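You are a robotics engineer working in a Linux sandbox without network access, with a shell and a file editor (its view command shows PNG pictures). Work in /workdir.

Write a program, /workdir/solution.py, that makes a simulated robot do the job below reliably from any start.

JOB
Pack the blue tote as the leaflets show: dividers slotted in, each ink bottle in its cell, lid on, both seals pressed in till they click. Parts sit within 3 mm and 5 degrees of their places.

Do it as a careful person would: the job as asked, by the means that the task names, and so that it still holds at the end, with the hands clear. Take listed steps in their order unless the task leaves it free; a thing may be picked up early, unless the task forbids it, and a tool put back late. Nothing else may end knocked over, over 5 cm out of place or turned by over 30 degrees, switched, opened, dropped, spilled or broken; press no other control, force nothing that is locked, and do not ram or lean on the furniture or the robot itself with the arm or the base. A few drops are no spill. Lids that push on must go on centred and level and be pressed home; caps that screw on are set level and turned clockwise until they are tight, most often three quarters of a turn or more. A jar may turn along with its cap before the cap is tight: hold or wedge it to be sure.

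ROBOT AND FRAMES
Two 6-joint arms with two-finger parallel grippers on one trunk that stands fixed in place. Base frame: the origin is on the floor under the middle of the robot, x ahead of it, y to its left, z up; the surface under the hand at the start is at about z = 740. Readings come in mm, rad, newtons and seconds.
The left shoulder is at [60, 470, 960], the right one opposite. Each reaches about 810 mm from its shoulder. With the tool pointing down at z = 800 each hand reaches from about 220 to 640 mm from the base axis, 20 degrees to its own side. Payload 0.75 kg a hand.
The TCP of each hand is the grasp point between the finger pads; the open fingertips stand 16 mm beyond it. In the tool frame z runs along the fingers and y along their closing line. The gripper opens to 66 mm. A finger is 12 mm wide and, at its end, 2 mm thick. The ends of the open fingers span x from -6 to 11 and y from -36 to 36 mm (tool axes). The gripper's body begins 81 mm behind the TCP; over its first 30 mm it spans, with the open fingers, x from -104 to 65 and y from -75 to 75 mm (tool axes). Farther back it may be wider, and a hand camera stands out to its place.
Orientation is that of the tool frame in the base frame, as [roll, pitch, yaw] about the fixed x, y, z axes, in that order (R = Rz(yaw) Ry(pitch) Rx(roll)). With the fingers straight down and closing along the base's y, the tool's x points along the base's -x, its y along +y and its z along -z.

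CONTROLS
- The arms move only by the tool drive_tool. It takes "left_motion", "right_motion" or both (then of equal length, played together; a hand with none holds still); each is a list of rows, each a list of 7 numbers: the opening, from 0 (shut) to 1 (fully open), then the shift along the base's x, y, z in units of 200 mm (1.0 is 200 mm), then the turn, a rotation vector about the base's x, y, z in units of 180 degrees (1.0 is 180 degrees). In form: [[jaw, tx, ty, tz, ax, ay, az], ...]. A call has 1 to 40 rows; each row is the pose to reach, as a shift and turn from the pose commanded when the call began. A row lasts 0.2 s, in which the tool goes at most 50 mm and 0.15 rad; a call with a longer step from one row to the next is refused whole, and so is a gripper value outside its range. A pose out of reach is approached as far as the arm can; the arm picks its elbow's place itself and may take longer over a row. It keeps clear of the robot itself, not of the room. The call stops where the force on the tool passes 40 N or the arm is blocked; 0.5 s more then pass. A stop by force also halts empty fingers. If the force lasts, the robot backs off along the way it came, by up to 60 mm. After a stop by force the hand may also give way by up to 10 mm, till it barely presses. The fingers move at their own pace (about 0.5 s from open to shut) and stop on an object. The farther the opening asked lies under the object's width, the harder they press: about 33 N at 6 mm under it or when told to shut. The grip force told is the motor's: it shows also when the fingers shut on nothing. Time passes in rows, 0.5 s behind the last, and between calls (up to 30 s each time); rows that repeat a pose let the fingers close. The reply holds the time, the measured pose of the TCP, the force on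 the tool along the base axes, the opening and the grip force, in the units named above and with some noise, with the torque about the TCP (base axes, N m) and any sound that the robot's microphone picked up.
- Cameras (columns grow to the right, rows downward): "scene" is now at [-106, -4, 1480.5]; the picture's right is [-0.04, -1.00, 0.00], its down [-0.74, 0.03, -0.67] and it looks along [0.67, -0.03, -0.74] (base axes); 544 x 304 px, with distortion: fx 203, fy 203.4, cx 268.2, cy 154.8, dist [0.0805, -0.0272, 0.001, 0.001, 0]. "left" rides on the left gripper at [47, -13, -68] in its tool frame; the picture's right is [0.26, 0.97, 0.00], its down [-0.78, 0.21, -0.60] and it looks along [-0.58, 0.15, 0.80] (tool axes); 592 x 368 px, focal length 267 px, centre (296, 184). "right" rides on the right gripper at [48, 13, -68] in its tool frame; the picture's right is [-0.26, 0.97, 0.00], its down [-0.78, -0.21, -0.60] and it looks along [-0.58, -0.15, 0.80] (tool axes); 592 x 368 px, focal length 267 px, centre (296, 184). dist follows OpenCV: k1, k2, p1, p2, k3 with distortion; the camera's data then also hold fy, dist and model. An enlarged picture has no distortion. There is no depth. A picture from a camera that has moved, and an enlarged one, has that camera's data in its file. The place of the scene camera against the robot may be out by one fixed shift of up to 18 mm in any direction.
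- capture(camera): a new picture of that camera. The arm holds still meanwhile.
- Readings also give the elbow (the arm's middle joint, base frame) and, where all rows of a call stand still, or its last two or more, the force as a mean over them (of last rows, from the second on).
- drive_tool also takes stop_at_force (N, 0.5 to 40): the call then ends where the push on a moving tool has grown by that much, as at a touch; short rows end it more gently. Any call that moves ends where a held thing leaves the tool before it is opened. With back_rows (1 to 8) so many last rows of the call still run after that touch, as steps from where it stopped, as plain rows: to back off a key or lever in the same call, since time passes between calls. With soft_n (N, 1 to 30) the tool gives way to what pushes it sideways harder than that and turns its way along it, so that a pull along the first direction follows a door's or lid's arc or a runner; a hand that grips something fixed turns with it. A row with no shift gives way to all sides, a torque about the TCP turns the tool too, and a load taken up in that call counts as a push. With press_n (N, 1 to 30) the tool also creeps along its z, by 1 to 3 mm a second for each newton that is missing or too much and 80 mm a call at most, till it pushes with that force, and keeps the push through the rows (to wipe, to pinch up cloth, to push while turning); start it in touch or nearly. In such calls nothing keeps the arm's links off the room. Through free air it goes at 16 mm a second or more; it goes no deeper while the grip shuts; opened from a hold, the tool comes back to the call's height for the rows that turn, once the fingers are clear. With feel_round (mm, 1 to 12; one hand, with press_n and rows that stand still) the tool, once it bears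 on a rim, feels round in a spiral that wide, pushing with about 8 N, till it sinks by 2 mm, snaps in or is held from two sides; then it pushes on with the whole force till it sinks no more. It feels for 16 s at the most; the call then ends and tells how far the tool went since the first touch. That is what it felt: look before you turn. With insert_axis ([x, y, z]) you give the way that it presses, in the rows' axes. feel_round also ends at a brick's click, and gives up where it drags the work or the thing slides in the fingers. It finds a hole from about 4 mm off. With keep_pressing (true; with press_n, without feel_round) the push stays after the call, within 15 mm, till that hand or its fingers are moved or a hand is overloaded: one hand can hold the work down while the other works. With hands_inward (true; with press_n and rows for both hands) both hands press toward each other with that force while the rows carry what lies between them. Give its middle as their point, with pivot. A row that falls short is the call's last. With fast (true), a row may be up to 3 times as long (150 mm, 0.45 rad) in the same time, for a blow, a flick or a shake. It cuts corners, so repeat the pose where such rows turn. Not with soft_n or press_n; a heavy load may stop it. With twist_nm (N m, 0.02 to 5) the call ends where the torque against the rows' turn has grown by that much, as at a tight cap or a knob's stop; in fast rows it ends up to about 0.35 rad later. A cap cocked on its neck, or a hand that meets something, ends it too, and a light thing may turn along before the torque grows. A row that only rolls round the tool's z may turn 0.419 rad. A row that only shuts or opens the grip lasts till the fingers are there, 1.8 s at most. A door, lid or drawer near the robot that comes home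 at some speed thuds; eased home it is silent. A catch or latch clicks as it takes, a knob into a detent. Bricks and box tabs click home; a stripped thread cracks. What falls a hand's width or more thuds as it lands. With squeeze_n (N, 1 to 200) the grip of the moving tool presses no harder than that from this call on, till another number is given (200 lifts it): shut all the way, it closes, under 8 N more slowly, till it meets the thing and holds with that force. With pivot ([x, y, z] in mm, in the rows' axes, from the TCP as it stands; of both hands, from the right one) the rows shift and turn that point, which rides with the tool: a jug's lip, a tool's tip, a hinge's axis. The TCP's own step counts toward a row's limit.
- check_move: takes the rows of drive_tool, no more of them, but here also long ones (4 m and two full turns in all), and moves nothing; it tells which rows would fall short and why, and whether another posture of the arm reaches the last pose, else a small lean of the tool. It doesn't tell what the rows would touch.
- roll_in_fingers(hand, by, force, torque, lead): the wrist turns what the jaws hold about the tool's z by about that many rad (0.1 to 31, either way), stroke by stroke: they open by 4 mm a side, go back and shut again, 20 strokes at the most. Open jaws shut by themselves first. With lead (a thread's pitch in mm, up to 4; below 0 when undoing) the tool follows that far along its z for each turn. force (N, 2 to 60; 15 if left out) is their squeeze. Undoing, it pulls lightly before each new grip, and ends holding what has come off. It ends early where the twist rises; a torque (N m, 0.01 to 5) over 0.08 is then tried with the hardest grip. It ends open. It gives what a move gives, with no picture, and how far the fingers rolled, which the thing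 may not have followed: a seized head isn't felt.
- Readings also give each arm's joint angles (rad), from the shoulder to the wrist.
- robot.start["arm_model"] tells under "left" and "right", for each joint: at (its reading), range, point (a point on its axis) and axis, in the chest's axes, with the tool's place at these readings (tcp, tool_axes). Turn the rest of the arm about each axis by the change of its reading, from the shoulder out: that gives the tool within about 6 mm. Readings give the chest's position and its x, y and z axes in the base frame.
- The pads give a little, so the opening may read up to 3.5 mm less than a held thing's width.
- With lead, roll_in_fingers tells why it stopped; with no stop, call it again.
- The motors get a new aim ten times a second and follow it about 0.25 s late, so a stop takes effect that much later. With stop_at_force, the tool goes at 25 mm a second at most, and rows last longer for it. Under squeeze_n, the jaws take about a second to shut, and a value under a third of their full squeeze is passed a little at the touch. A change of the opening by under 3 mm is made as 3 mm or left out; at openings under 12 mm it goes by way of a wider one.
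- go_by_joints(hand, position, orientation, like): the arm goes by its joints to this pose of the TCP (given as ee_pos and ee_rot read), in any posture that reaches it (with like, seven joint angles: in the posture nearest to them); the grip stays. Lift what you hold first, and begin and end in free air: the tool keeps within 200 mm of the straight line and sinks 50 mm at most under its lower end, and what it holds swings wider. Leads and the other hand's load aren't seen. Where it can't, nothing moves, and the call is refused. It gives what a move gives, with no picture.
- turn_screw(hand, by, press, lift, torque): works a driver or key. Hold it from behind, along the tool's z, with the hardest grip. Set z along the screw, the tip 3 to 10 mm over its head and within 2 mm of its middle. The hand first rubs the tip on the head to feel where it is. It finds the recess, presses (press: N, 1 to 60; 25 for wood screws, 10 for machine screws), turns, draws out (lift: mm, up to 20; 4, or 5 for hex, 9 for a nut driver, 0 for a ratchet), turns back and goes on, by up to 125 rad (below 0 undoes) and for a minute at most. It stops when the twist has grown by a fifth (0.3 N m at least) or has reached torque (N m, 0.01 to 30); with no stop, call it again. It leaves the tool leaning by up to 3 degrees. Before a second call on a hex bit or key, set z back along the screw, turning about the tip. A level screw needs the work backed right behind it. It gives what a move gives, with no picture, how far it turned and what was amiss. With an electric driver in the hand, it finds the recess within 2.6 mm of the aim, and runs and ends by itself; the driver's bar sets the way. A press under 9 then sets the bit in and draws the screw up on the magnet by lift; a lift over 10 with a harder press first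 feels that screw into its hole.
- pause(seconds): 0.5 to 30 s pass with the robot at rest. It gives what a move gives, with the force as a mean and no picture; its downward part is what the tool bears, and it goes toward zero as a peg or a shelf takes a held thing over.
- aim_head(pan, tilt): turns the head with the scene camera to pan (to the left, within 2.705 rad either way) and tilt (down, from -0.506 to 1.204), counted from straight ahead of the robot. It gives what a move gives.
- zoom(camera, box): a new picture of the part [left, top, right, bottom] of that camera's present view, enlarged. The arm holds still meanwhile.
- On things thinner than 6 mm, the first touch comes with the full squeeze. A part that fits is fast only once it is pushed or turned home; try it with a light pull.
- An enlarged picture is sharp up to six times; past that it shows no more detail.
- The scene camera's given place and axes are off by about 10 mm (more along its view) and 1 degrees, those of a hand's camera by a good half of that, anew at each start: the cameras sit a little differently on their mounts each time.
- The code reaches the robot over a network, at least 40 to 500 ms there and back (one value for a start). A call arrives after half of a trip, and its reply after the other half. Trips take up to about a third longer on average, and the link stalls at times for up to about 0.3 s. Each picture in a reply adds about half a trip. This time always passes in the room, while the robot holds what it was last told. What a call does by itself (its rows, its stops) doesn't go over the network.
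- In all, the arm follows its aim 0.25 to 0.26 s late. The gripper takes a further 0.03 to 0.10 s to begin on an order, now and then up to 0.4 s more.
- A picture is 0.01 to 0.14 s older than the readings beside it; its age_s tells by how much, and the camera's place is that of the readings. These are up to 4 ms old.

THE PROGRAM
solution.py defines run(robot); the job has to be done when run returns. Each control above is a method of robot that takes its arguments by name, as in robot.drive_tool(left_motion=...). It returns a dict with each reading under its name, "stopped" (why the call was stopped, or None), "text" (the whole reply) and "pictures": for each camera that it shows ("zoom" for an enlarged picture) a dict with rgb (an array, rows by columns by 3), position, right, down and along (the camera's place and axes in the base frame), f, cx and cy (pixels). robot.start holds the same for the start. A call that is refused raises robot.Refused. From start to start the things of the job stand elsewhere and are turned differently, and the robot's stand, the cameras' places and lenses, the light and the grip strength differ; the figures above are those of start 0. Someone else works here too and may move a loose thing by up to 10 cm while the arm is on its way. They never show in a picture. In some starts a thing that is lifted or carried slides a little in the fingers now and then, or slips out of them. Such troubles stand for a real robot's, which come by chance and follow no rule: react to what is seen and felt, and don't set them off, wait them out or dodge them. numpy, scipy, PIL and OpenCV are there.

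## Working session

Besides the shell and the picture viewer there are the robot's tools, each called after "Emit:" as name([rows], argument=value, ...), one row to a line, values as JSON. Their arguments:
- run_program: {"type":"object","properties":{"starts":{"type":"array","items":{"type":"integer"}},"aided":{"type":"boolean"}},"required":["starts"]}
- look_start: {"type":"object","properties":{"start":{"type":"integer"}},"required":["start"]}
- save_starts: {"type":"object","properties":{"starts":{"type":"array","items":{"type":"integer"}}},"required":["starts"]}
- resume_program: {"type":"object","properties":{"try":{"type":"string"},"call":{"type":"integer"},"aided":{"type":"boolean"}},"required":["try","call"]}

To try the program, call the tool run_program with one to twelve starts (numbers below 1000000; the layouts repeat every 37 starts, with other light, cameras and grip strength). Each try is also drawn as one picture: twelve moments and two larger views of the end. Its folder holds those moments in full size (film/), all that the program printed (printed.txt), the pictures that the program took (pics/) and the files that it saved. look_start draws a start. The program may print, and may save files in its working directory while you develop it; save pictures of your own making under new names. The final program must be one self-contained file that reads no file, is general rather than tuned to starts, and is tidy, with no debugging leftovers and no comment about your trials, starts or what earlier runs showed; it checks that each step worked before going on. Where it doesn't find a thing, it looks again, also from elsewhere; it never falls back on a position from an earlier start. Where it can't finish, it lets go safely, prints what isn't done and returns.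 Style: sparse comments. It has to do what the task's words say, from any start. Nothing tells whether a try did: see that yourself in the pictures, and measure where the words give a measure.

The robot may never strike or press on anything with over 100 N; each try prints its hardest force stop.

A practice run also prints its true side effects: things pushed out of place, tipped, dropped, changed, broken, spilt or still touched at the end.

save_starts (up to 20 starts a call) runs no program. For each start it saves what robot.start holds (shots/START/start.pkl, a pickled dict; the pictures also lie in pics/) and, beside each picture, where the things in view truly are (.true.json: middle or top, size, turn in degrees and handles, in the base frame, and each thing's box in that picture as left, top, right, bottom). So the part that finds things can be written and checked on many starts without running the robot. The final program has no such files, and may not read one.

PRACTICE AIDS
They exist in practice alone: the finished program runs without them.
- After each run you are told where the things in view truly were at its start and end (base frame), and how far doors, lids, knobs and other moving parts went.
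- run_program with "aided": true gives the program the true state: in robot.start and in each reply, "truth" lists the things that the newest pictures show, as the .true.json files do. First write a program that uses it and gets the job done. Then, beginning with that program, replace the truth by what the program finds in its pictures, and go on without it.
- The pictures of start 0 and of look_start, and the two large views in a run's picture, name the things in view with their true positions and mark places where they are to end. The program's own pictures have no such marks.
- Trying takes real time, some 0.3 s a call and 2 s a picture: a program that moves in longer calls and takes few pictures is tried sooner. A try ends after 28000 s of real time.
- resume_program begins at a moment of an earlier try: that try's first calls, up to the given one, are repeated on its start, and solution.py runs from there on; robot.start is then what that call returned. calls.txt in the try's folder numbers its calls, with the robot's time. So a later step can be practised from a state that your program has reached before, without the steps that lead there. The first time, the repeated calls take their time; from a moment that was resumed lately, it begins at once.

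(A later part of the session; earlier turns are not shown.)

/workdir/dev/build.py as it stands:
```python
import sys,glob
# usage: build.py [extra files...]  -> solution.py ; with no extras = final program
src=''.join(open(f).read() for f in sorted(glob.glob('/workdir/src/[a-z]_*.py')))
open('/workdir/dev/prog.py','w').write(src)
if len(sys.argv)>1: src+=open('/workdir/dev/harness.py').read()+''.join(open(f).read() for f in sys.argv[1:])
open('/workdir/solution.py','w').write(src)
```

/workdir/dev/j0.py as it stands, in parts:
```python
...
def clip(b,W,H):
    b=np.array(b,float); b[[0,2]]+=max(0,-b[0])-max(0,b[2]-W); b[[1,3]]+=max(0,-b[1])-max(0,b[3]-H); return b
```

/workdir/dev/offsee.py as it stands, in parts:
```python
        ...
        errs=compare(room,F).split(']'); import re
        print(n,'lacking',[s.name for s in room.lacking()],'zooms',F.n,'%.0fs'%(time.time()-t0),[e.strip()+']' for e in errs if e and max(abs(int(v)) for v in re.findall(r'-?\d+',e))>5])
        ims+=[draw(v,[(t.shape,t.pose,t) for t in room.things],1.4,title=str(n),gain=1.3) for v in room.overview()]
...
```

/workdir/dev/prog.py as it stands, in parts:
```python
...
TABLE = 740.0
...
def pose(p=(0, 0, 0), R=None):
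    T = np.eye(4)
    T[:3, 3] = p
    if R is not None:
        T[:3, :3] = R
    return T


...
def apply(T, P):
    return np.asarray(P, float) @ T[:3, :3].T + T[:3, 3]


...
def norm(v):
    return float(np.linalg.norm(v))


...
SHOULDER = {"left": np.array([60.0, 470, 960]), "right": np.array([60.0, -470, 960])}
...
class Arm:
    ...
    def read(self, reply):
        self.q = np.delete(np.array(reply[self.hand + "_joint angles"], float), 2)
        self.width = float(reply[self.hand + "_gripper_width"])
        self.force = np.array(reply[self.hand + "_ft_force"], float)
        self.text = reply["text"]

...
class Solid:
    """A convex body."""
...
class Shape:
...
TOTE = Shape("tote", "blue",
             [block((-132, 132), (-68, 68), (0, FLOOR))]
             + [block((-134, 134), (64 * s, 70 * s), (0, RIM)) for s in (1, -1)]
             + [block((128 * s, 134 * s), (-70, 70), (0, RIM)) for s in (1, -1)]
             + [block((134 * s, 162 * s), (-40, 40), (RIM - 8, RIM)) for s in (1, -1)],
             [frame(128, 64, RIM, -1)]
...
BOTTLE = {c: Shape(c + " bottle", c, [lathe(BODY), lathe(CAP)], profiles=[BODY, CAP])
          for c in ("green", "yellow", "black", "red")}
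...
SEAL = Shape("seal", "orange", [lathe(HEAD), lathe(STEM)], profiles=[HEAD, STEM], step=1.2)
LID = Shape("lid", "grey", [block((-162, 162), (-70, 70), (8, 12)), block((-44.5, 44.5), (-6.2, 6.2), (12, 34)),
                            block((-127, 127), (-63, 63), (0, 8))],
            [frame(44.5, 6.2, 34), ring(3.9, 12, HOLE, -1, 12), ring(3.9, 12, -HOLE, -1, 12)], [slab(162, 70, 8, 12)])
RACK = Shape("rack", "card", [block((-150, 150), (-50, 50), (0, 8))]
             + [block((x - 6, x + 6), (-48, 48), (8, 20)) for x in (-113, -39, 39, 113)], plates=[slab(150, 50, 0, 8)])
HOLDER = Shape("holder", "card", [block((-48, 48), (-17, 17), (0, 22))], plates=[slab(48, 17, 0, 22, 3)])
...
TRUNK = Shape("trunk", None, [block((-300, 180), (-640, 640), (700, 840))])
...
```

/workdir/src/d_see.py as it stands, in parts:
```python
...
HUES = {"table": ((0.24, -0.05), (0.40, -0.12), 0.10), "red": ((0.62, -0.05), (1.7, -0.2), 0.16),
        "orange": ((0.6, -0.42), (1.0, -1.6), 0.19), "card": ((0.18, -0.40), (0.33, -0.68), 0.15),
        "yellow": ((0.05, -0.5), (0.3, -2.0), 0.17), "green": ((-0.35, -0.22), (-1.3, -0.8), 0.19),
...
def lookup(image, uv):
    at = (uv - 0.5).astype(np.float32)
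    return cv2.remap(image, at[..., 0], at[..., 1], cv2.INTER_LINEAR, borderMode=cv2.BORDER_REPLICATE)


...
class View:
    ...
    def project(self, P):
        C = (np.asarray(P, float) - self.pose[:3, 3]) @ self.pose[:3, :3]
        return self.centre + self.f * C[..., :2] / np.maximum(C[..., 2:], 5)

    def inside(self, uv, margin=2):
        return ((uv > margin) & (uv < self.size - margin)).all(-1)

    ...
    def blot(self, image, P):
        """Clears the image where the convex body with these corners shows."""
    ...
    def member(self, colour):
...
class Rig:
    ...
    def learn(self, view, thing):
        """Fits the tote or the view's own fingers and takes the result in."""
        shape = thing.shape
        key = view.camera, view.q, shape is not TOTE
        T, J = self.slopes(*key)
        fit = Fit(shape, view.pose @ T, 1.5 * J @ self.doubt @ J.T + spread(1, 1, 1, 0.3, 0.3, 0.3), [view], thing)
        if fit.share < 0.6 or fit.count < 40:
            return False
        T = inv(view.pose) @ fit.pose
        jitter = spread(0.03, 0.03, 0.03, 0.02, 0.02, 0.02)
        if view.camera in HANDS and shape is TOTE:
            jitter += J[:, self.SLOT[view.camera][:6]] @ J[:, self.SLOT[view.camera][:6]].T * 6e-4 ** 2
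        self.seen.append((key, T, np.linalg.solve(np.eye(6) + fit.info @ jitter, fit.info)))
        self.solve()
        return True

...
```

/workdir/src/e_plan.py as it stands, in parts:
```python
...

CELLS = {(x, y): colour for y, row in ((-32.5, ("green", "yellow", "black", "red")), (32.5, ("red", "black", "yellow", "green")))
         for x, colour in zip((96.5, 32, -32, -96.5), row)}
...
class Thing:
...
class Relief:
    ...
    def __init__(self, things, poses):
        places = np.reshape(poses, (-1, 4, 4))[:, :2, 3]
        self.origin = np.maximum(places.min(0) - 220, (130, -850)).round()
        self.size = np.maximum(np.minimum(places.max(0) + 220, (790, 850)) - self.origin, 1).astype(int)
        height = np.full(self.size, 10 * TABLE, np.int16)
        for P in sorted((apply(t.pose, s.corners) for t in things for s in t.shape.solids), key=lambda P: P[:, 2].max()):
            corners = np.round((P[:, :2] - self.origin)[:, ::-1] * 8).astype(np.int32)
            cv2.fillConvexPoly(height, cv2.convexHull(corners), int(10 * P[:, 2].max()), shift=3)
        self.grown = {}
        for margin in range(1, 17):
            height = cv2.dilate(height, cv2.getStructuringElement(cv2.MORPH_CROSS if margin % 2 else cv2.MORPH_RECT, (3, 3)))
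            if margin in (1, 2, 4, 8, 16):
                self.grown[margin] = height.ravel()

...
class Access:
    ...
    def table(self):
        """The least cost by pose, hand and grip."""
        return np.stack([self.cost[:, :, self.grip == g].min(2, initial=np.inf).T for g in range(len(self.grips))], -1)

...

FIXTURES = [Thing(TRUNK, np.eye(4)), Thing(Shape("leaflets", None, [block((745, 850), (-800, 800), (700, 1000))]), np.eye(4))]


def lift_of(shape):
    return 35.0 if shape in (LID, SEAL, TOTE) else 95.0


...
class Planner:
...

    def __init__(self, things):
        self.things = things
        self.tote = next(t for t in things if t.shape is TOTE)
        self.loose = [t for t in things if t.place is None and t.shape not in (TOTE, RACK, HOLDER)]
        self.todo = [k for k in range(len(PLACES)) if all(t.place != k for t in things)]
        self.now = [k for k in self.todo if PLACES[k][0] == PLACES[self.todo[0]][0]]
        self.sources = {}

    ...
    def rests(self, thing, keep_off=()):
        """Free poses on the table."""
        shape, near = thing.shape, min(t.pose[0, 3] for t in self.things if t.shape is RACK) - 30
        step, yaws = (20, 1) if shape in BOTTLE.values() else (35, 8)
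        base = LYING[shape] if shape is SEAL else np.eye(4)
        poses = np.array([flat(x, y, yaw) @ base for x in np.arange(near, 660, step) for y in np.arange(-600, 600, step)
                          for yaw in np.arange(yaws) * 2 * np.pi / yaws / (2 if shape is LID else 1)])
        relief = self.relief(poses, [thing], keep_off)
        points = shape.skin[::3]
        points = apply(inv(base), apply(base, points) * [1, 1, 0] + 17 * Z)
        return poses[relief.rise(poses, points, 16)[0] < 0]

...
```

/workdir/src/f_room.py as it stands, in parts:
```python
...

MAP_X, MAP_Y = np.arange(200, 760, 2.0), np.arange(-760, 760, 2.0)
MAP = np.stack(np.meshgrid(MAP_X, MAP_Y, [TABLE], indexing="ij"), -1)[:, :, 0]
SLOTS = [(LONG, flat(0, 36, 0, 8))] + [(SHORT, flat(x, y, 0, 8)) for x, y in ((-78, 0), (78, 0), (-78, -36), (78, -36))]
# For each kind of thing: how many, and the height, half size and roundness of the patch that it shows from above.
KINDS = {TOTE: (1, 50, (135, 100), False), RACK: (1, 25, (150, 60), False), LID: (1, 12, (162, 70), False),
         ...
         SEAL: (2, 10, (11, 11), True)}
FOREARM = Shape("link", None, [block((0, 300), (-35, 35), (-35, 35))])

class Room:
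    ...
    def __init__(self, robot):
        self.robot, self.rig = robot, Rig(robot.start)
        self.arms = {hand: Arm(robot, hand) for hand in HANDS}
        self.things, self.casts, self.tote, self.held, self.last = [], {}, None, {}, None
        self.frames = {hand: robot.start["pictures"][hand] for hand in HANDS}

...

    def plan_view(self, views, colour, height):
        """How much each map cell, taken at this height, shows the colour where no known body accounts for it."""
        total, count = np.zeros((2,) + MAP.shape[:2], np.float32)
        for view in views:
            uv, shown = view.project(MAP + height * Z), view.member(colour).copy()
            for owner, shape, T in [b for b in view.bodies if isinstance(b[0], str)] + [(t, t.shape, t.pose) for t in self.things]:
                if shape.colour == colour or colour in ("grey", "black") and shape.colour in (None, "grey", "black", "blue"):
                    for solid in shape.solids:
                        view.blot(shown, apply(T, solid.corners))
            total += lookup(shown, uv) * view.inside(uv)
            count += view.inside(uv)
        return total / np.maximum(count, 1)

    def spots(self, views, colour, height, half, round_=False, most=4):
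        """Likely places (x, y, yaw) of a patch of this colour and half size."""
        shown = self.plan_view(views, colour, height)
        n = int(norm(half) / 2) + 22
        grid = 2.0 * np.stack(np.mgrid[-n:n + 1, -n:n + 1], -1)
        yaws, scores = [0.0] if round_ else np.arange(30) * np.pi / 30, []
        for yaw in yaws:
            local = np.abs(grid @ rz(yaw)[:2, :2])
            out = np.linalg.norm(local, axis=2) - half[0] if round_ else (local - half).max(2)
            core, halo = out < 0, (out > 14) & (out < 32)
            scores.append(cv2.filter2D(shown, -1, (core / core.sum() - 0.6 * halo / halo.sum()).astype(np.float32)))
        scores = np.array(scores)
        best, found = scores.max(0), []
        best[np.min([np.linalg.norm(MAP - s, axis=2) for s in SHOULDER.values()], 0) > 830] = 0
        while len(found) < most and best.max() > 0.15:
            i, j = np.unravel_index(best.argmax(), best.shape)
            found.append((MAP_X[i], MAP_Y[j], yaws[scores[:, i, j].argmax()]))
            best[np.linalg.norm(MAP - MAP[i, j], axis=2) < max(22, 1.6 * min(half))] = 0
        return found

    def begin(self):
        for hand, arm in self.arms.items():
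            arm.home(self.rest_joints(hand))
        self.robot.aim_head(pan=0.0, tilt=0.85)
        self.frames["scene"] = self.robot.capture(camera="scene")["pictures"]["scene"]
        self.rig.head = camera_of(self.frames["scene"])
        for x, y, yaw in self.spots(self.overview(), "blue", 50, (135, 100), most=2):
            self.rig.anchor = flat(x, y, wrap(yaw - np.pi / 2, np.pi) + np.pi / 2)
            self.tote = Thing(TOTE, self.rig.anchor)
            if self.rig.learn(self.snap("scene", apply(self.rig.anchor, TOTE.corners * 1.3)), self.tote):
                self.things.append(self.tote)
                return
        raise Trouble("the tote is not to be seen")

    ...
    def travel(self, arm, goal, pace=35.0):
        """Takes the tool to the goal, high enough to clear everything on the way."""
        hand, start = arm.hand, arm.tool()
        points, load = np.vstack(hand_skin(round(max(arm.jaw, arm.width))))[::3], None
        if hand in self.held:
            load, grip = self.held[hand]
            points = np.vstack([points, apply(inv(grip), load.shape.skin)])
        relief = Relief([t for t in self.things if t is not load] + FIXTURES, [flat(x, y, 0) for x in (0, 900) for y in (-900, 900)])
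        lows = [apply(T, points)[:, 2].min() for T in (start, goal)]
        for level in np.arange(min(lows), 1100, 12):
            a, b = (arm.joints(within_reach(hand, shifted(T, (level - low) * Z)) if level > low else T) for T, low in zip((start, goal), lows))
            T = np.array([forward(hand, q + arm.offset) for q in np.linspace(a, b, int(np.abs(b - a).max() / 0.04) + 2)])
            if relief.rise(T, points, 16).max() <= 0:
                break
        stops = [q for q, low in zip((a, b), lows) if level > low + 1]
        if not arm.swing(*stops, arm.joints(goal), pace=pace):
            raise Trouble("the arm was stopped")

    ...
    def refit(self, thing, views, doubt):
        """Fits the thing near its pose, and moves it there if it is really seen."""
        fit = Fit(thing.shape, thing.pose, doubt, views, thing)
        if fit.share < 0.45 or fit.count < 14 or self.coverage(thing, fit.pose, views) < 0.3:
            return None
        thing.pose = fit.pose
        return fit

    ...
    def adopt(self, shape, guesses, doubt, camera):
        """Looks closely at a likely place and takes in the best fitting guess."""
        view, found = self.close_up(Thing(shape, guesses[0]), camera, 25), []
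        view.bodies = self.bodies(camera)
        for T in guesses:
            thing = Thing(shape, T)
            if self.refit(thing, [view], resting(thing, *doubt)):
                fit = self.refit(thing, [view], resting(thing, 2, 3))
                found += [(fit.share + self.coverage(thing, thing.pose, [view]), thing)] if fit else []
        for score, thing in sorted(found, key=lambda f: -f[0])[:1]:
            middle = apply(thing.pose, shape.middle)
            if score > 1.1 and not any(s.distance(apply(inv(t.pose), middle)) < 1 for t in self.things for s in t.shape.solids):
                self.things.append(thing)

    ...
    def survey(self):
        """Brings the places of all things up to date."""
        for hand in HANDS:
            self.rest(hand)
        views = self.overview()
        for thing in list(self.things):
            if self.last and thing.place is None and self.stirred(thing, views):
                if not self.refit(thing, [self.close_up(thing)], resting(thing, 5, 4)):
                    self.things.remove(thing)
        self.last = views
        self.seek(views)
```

View /workdir/dev/m.png

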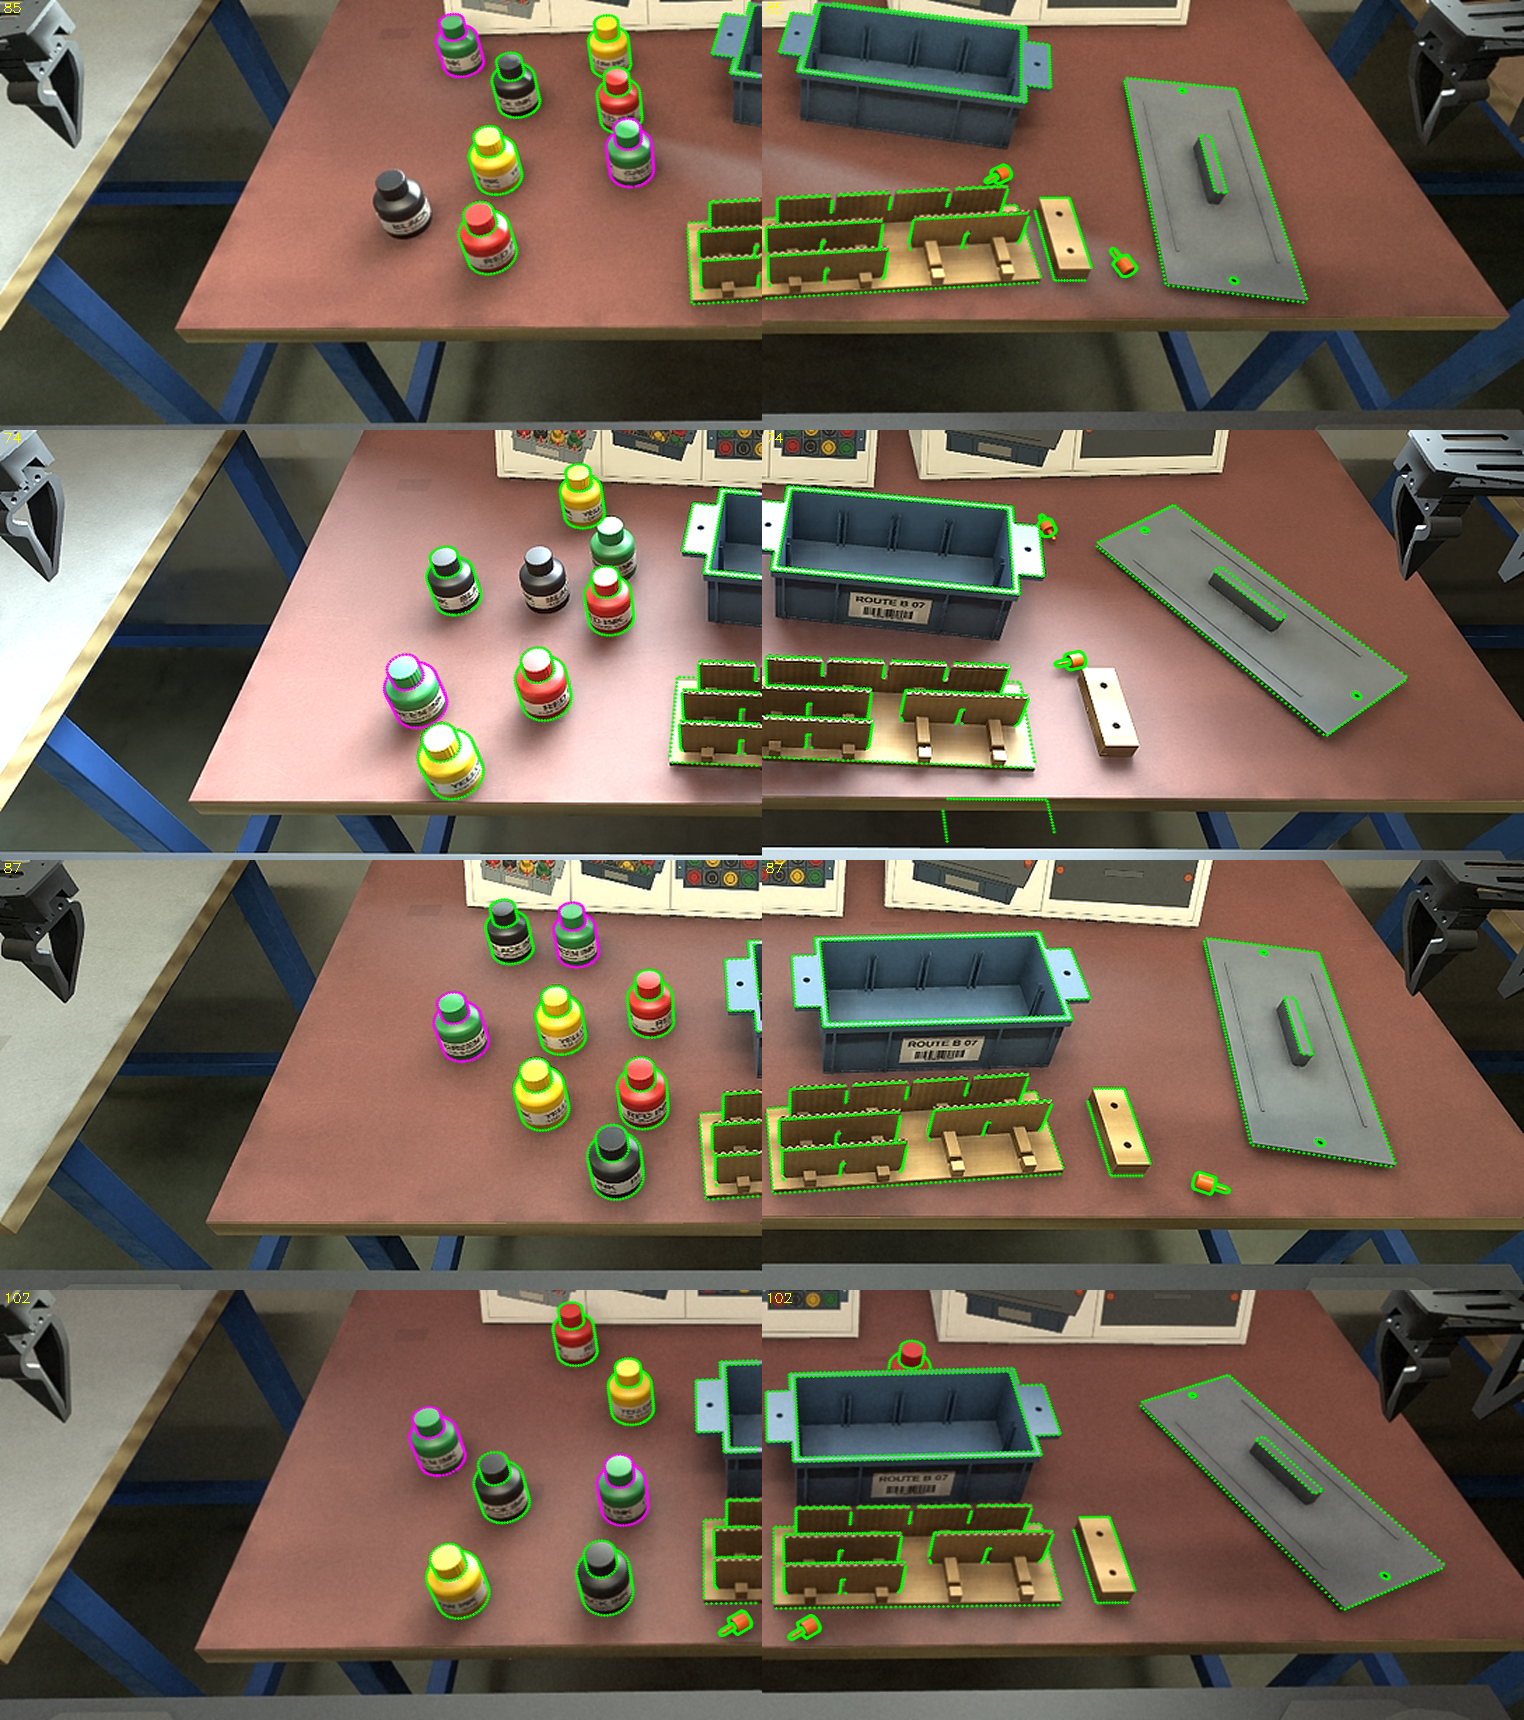

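```bash
cd /workdir && python - <<'E'
s=open('src/f_room.py').read()
a=s.index('# For each kind of thing'); b=s.index('FOREARM =')
s=s[:a]+'''# For each kind of thing: how many there are, and the heights, half size and roundness of the patch that it shows.
KINDS = {TOTE: (1, [50], (135, 100), False), RACK: (1, [25], (150, 60), False), LID: (1, [12], (162, 70), False),
         HOLDER: (1, [18], (48, 19), False), **{BOTTLE[c]: (2, [42, 52, 64], (22, 22), True) for c in ("green", "yellow", "red")},
         BOTTLE["black"]: (2, [12, 30, 46, 62], (22, 22), True), SEAL: (2, [10], (11, 11), True)}
'''+s[b:]
s=s.replace('np.arange(200, 760, 2.0)','np.arange(200, 800, 2.0)')
a=s.index('    def plan_view(self'); b=s.index('        n = int(norm(half) / 2) + 22')
s=s[:a]+'''    def plan_view(self, views, colour, heights):
        """How much each map cell, taken at these heights, shows the colour where no known body accounts for it."""
        total, count = np.zeros((2,) + MAP.shape[:2], np.float32)
        for view in views:
            shown = np.maximum(view.member(colour), view.member("grey") if colour == "black" else 0)
            for owner, shape, T in [b for b in view.bodies if isinstance(b[0], str)] + [(t, t.shape, t.pose) for t in self.things]:
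                if shape.colour == colour or colour in ("grey", "black"):
                    for solid in shape.solids:
                        view.blot(shown, apply(T, solid.corners))
            for height in heights:
                uv = view.project(MAP + height * Z)
                total += lookup(shown, uv) * view.inside(uv)
                count += view.inside(uv)
        return total / np.maximum(count, 1)

    def measure_table(self, views):
        """The part of the table that lies before the leaflets."""
        bare = cv2.morphologyEx((self.plan_view(views, "table", [0]) > 0.3).astype(np.uint8), cv2.MORPH_OPEN, np.ones((7, 7)))
        count, parts, stats, _ = cv2.connectedComponentsWithStats(bare)
        bare = parts == 1 + stats[1:, cv2.CC_STAT_AREA].argmax()
        area = cv2.fillConvexPoly(np.zeros(bare.shape, np.uint8), cv2.convexHull(np.argwhere(bare)[:, ::-1].astype(np.int32)), 1)
        far = max(660, np.percentile((bare * MAP_X[:, None]).max(0)[np.abs(MAP_Y) < 300], 70))
        area[MAP_X > far] = 0
        self.table = Table(2 * cv2.distanceTransform(np.pad(area, 1), cv2.DIST_L2, 3)[1:-1, 1:-1], far)

    def spots(self, views, colour, heights, half, round_=False, most=5):
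        """Likely places (x, y, yaw) of a patch of this colour and half size."""
        shown = self.plan_view(views, colour, heights)
'''+s[b:]
s=s.replace('''        best[np.min([np.linalg.norm(MAP - s, axis=2) for s in SHOULDER.values()], 0) > 830] = 0
''','''        best[self.table.inland < 0.6 * min(half) if self.table else MAP_X > 700] = 0
''')
s=s.replace('"blue", 50, (135, 100), most=2','"blue", *KINDS[TOTE][1:], most=2')
s=s.replace('self.held, self.last = [], {}, None, {}, None','self.held, self.last, self.table = [], {}, None, {}, None, None')
s=s.replace('''        self.last = views
''','''        if self.last is None:
            self.measure_table(views)
        self.last = views
''')
s=s.replace('fit.pose, views) < 0.3','fit.pose, views) < 0.22').replace('if score > 1.1 and','if score > 0.85 and')
s=s.replace('+ FIXTURES','+ self.table.fixtures')
s=s.replace('''MAP_X, MAP_Y = np.arange(200, 800, 2.0), np.arange(-760, 760, 2.0)
MAP = np.stack(np.meshgrid(MAP_X, MAP_Y, [TABLE], indexing="ij"), -1)[:, :, 0]
''','')
open('src/f_room.py','w').write(s)
s=open('src/e_plan.py').read()
a=s.index('FIXTURES = ['); b=s.index('def lift_of')
s=s[:a]+'''class Table:
    """How far each map cell lies from the edges of the free top, and what stands fixed round it."""

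    def __init__(self, inland, far):
        self.inland = inland
        leaflets = Solid([(x, y, z) for x, z in ((far, 700), (far + 40, 1000), (far + 200, 700)) for y in (-800, 800)])
        self.fixtures = [Thing(TRUNK, np.eye(4)), Thing(Shape("leaflets", None, [leaflets]), pose((25, 0, 0)))]

    def margin(self, P):
        i, j = (np.clip((P[..., k] - axis[0]) // 2, 0, len(axis) - 1).astype(int) for k, axis in enumerate((MAP_X, MAP_Y)))
        return self.inland[i, j]


'''+s[b:]
s=s.replace('''CELLS = {''','''MAP_X, MAP_Y = np.arange(200, 800, 2.0), np.arange(-760, 760, 2.0)
MAP = np.stack(np.meshgrid(MAP_X, MAP_Y, [TABLE], indexing="ij"), -1)[:, :, 0]
CELLS = {''')
s=s.replace('''    def __init__(self, things):
        self.things = things
''','''    def __init__(self, things, table):
        self.things, self.table = things, table
''').replace('+ FIXTURES','+ self.table.fixtures')
s=s.replace('''        shape, near = thing.shape, min(t.pose[0, 3] for t in self.things if t.shape is RACK) - 30
''','''        shape = thing.shape
''').replace('np.arange(near, 660, step)','np.arange(250, 660, step)')
s=s.replace('''        relief = self.relief(poses, [thing], keep_off)
''','''        poses = poses[self.table.margin(poses[:, :3, 3]) > min(shape.radius, 60) + 35]
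        relief = self.relief(poses, [thing], keep_off)
''')
s=s.replace('(790, 850)','(850, 850)')
open('src/e_plan.py','w').write(s)
s=open('src/d_see.py').read()
s=s.replace('"card": ((0.18, -0.40),','"card": ((0.11, -0.28),')
open('src/d_see.py','w').write(s)
s=open('dev/offsee.py').read()
s=s.replace("'zooms',F.n,","'zooms',F.n,'far',room.table.fixtures[1].shape.corners[:,0].min(),'holder',[t.pose[:2,3].round() for t in room.things if t.shape is HOLDER],'near',MAP_X[(room.table.inland[:,380]>0).argmax()],MAP_Y[np.flatnonzero(room.table.inland[120]>0)[[0,-1]]],")
open('dev/offsee.py','w').write(s)
E
python dev/build.py; python dev/offsee.py STARTS
```

```text
87 lacking ['seal'] zooms 19 far 744.0 holder [array([ 380., -354.])] near 284.0 [-760.  504.] 12s []
102 lacking ['seal'] zooms 19 far 774.0 holder [array([ 386., -340.])] near 288.0 [-760.  516.] 13s []
104 lacking [] zooms 19 far 736.0 holder [array([ 350., -267.])] near 256.0 [-714.  588.] 14s []
84 lacking [] zooms 19 far 758.4 holder [array([ 381., -341.])] near 282.0 [-760.  516.] 12s []
89 lacking ['yellow bottle', 'seal'] zooms 21 far 722.0 holder [array([ 328., -408.])] near 234.0 [-760.  450.] 10s []
108 lacking [] zooms 19 far 772.0 holder [array([ 383., -343.])] near 288.0 [-760.  514.] 11s []
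83 lacking [] zooms 19 far 774.0 holder [array([ 386., -347.])] near 288.0 [-760.  510.] 11s []
85 lacking [] zooms 19 far 784.0 holder [array([ 422., -306.])] near 324.0 [-750.  550.] 11s []
74 lacking ['lid', 'yellow bottle'] zooms 23 far 736.0 holder [array([ 367., -340.])] near 272.0 [-540.  516.] 14s []
94 lacking [] zooms 19 far 718.0 holder [array([ 371., -193.])] near 274.0 [-638.  662.] 10s []
```

```bash
cd /workdir; ls; ls src dev; wc -l src/*.py dev/*.py
```

```text
dev
pics
runs
shots
solution.py
src
start0
dev:
all_scene.py
build.py
colstat.pkl
colstat.py
draw.py
edge0.py
fit_arm.py
fit_fing.py
fit_tote.py
harness.py
j0.py
kin0.py
layouts.png
layouts.py
lib0.py
m.png
mont.py
mounts.pkl
offplan.py
offsee.py
plot.py
prog.py
rig1.pkl
rig3.pkl
rig6.pkl
showlog.py
t.py
tote_fits.pkl
x_1.py
x_2.py
x_3.py
x_close.py
x_common.py
x_id.py
x_move.py

src:
a_base.py
b_arm.py
c_shapes.py
d_see.py
e_plan.py
f_room.py
   196 src/a_base.py
   136 src/b_arm.py
   183 src/c_shapes.py
   251 src/d_see.py
   297 src/e_plan.py
   298 src/f_room.py
    16 dev/all_scene.py
     6 dev/build.py
    42 dev/colstat.py
    75 dev/draw.py
    54 dev/edge0.py
    30 dev/fit_arm.py
    38 dev/fit_fing.py
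    32 dev/fit_tote.py
    35 dev/harness.py
    25 dev/j0.py
    23 dev/kin0.py
    26 dev/layouts.py
    34 dev/lib0.py
    14 dev/mont.py
    34 dev/offplan.py
    38 dev/offsee.py
     7 dev/plot.py
  1361 dev/prog.py
     9 dev/showlog.py
     8 dev/t.py
    27 dev/x_1.py
    19 dev/x_2.py
     9 dev/x_3.py
    29 dev/x_close.py
    41 dev/x_common.py
    11 dev/x_id.py
    26 dev/x_move.py
  3430 total
```

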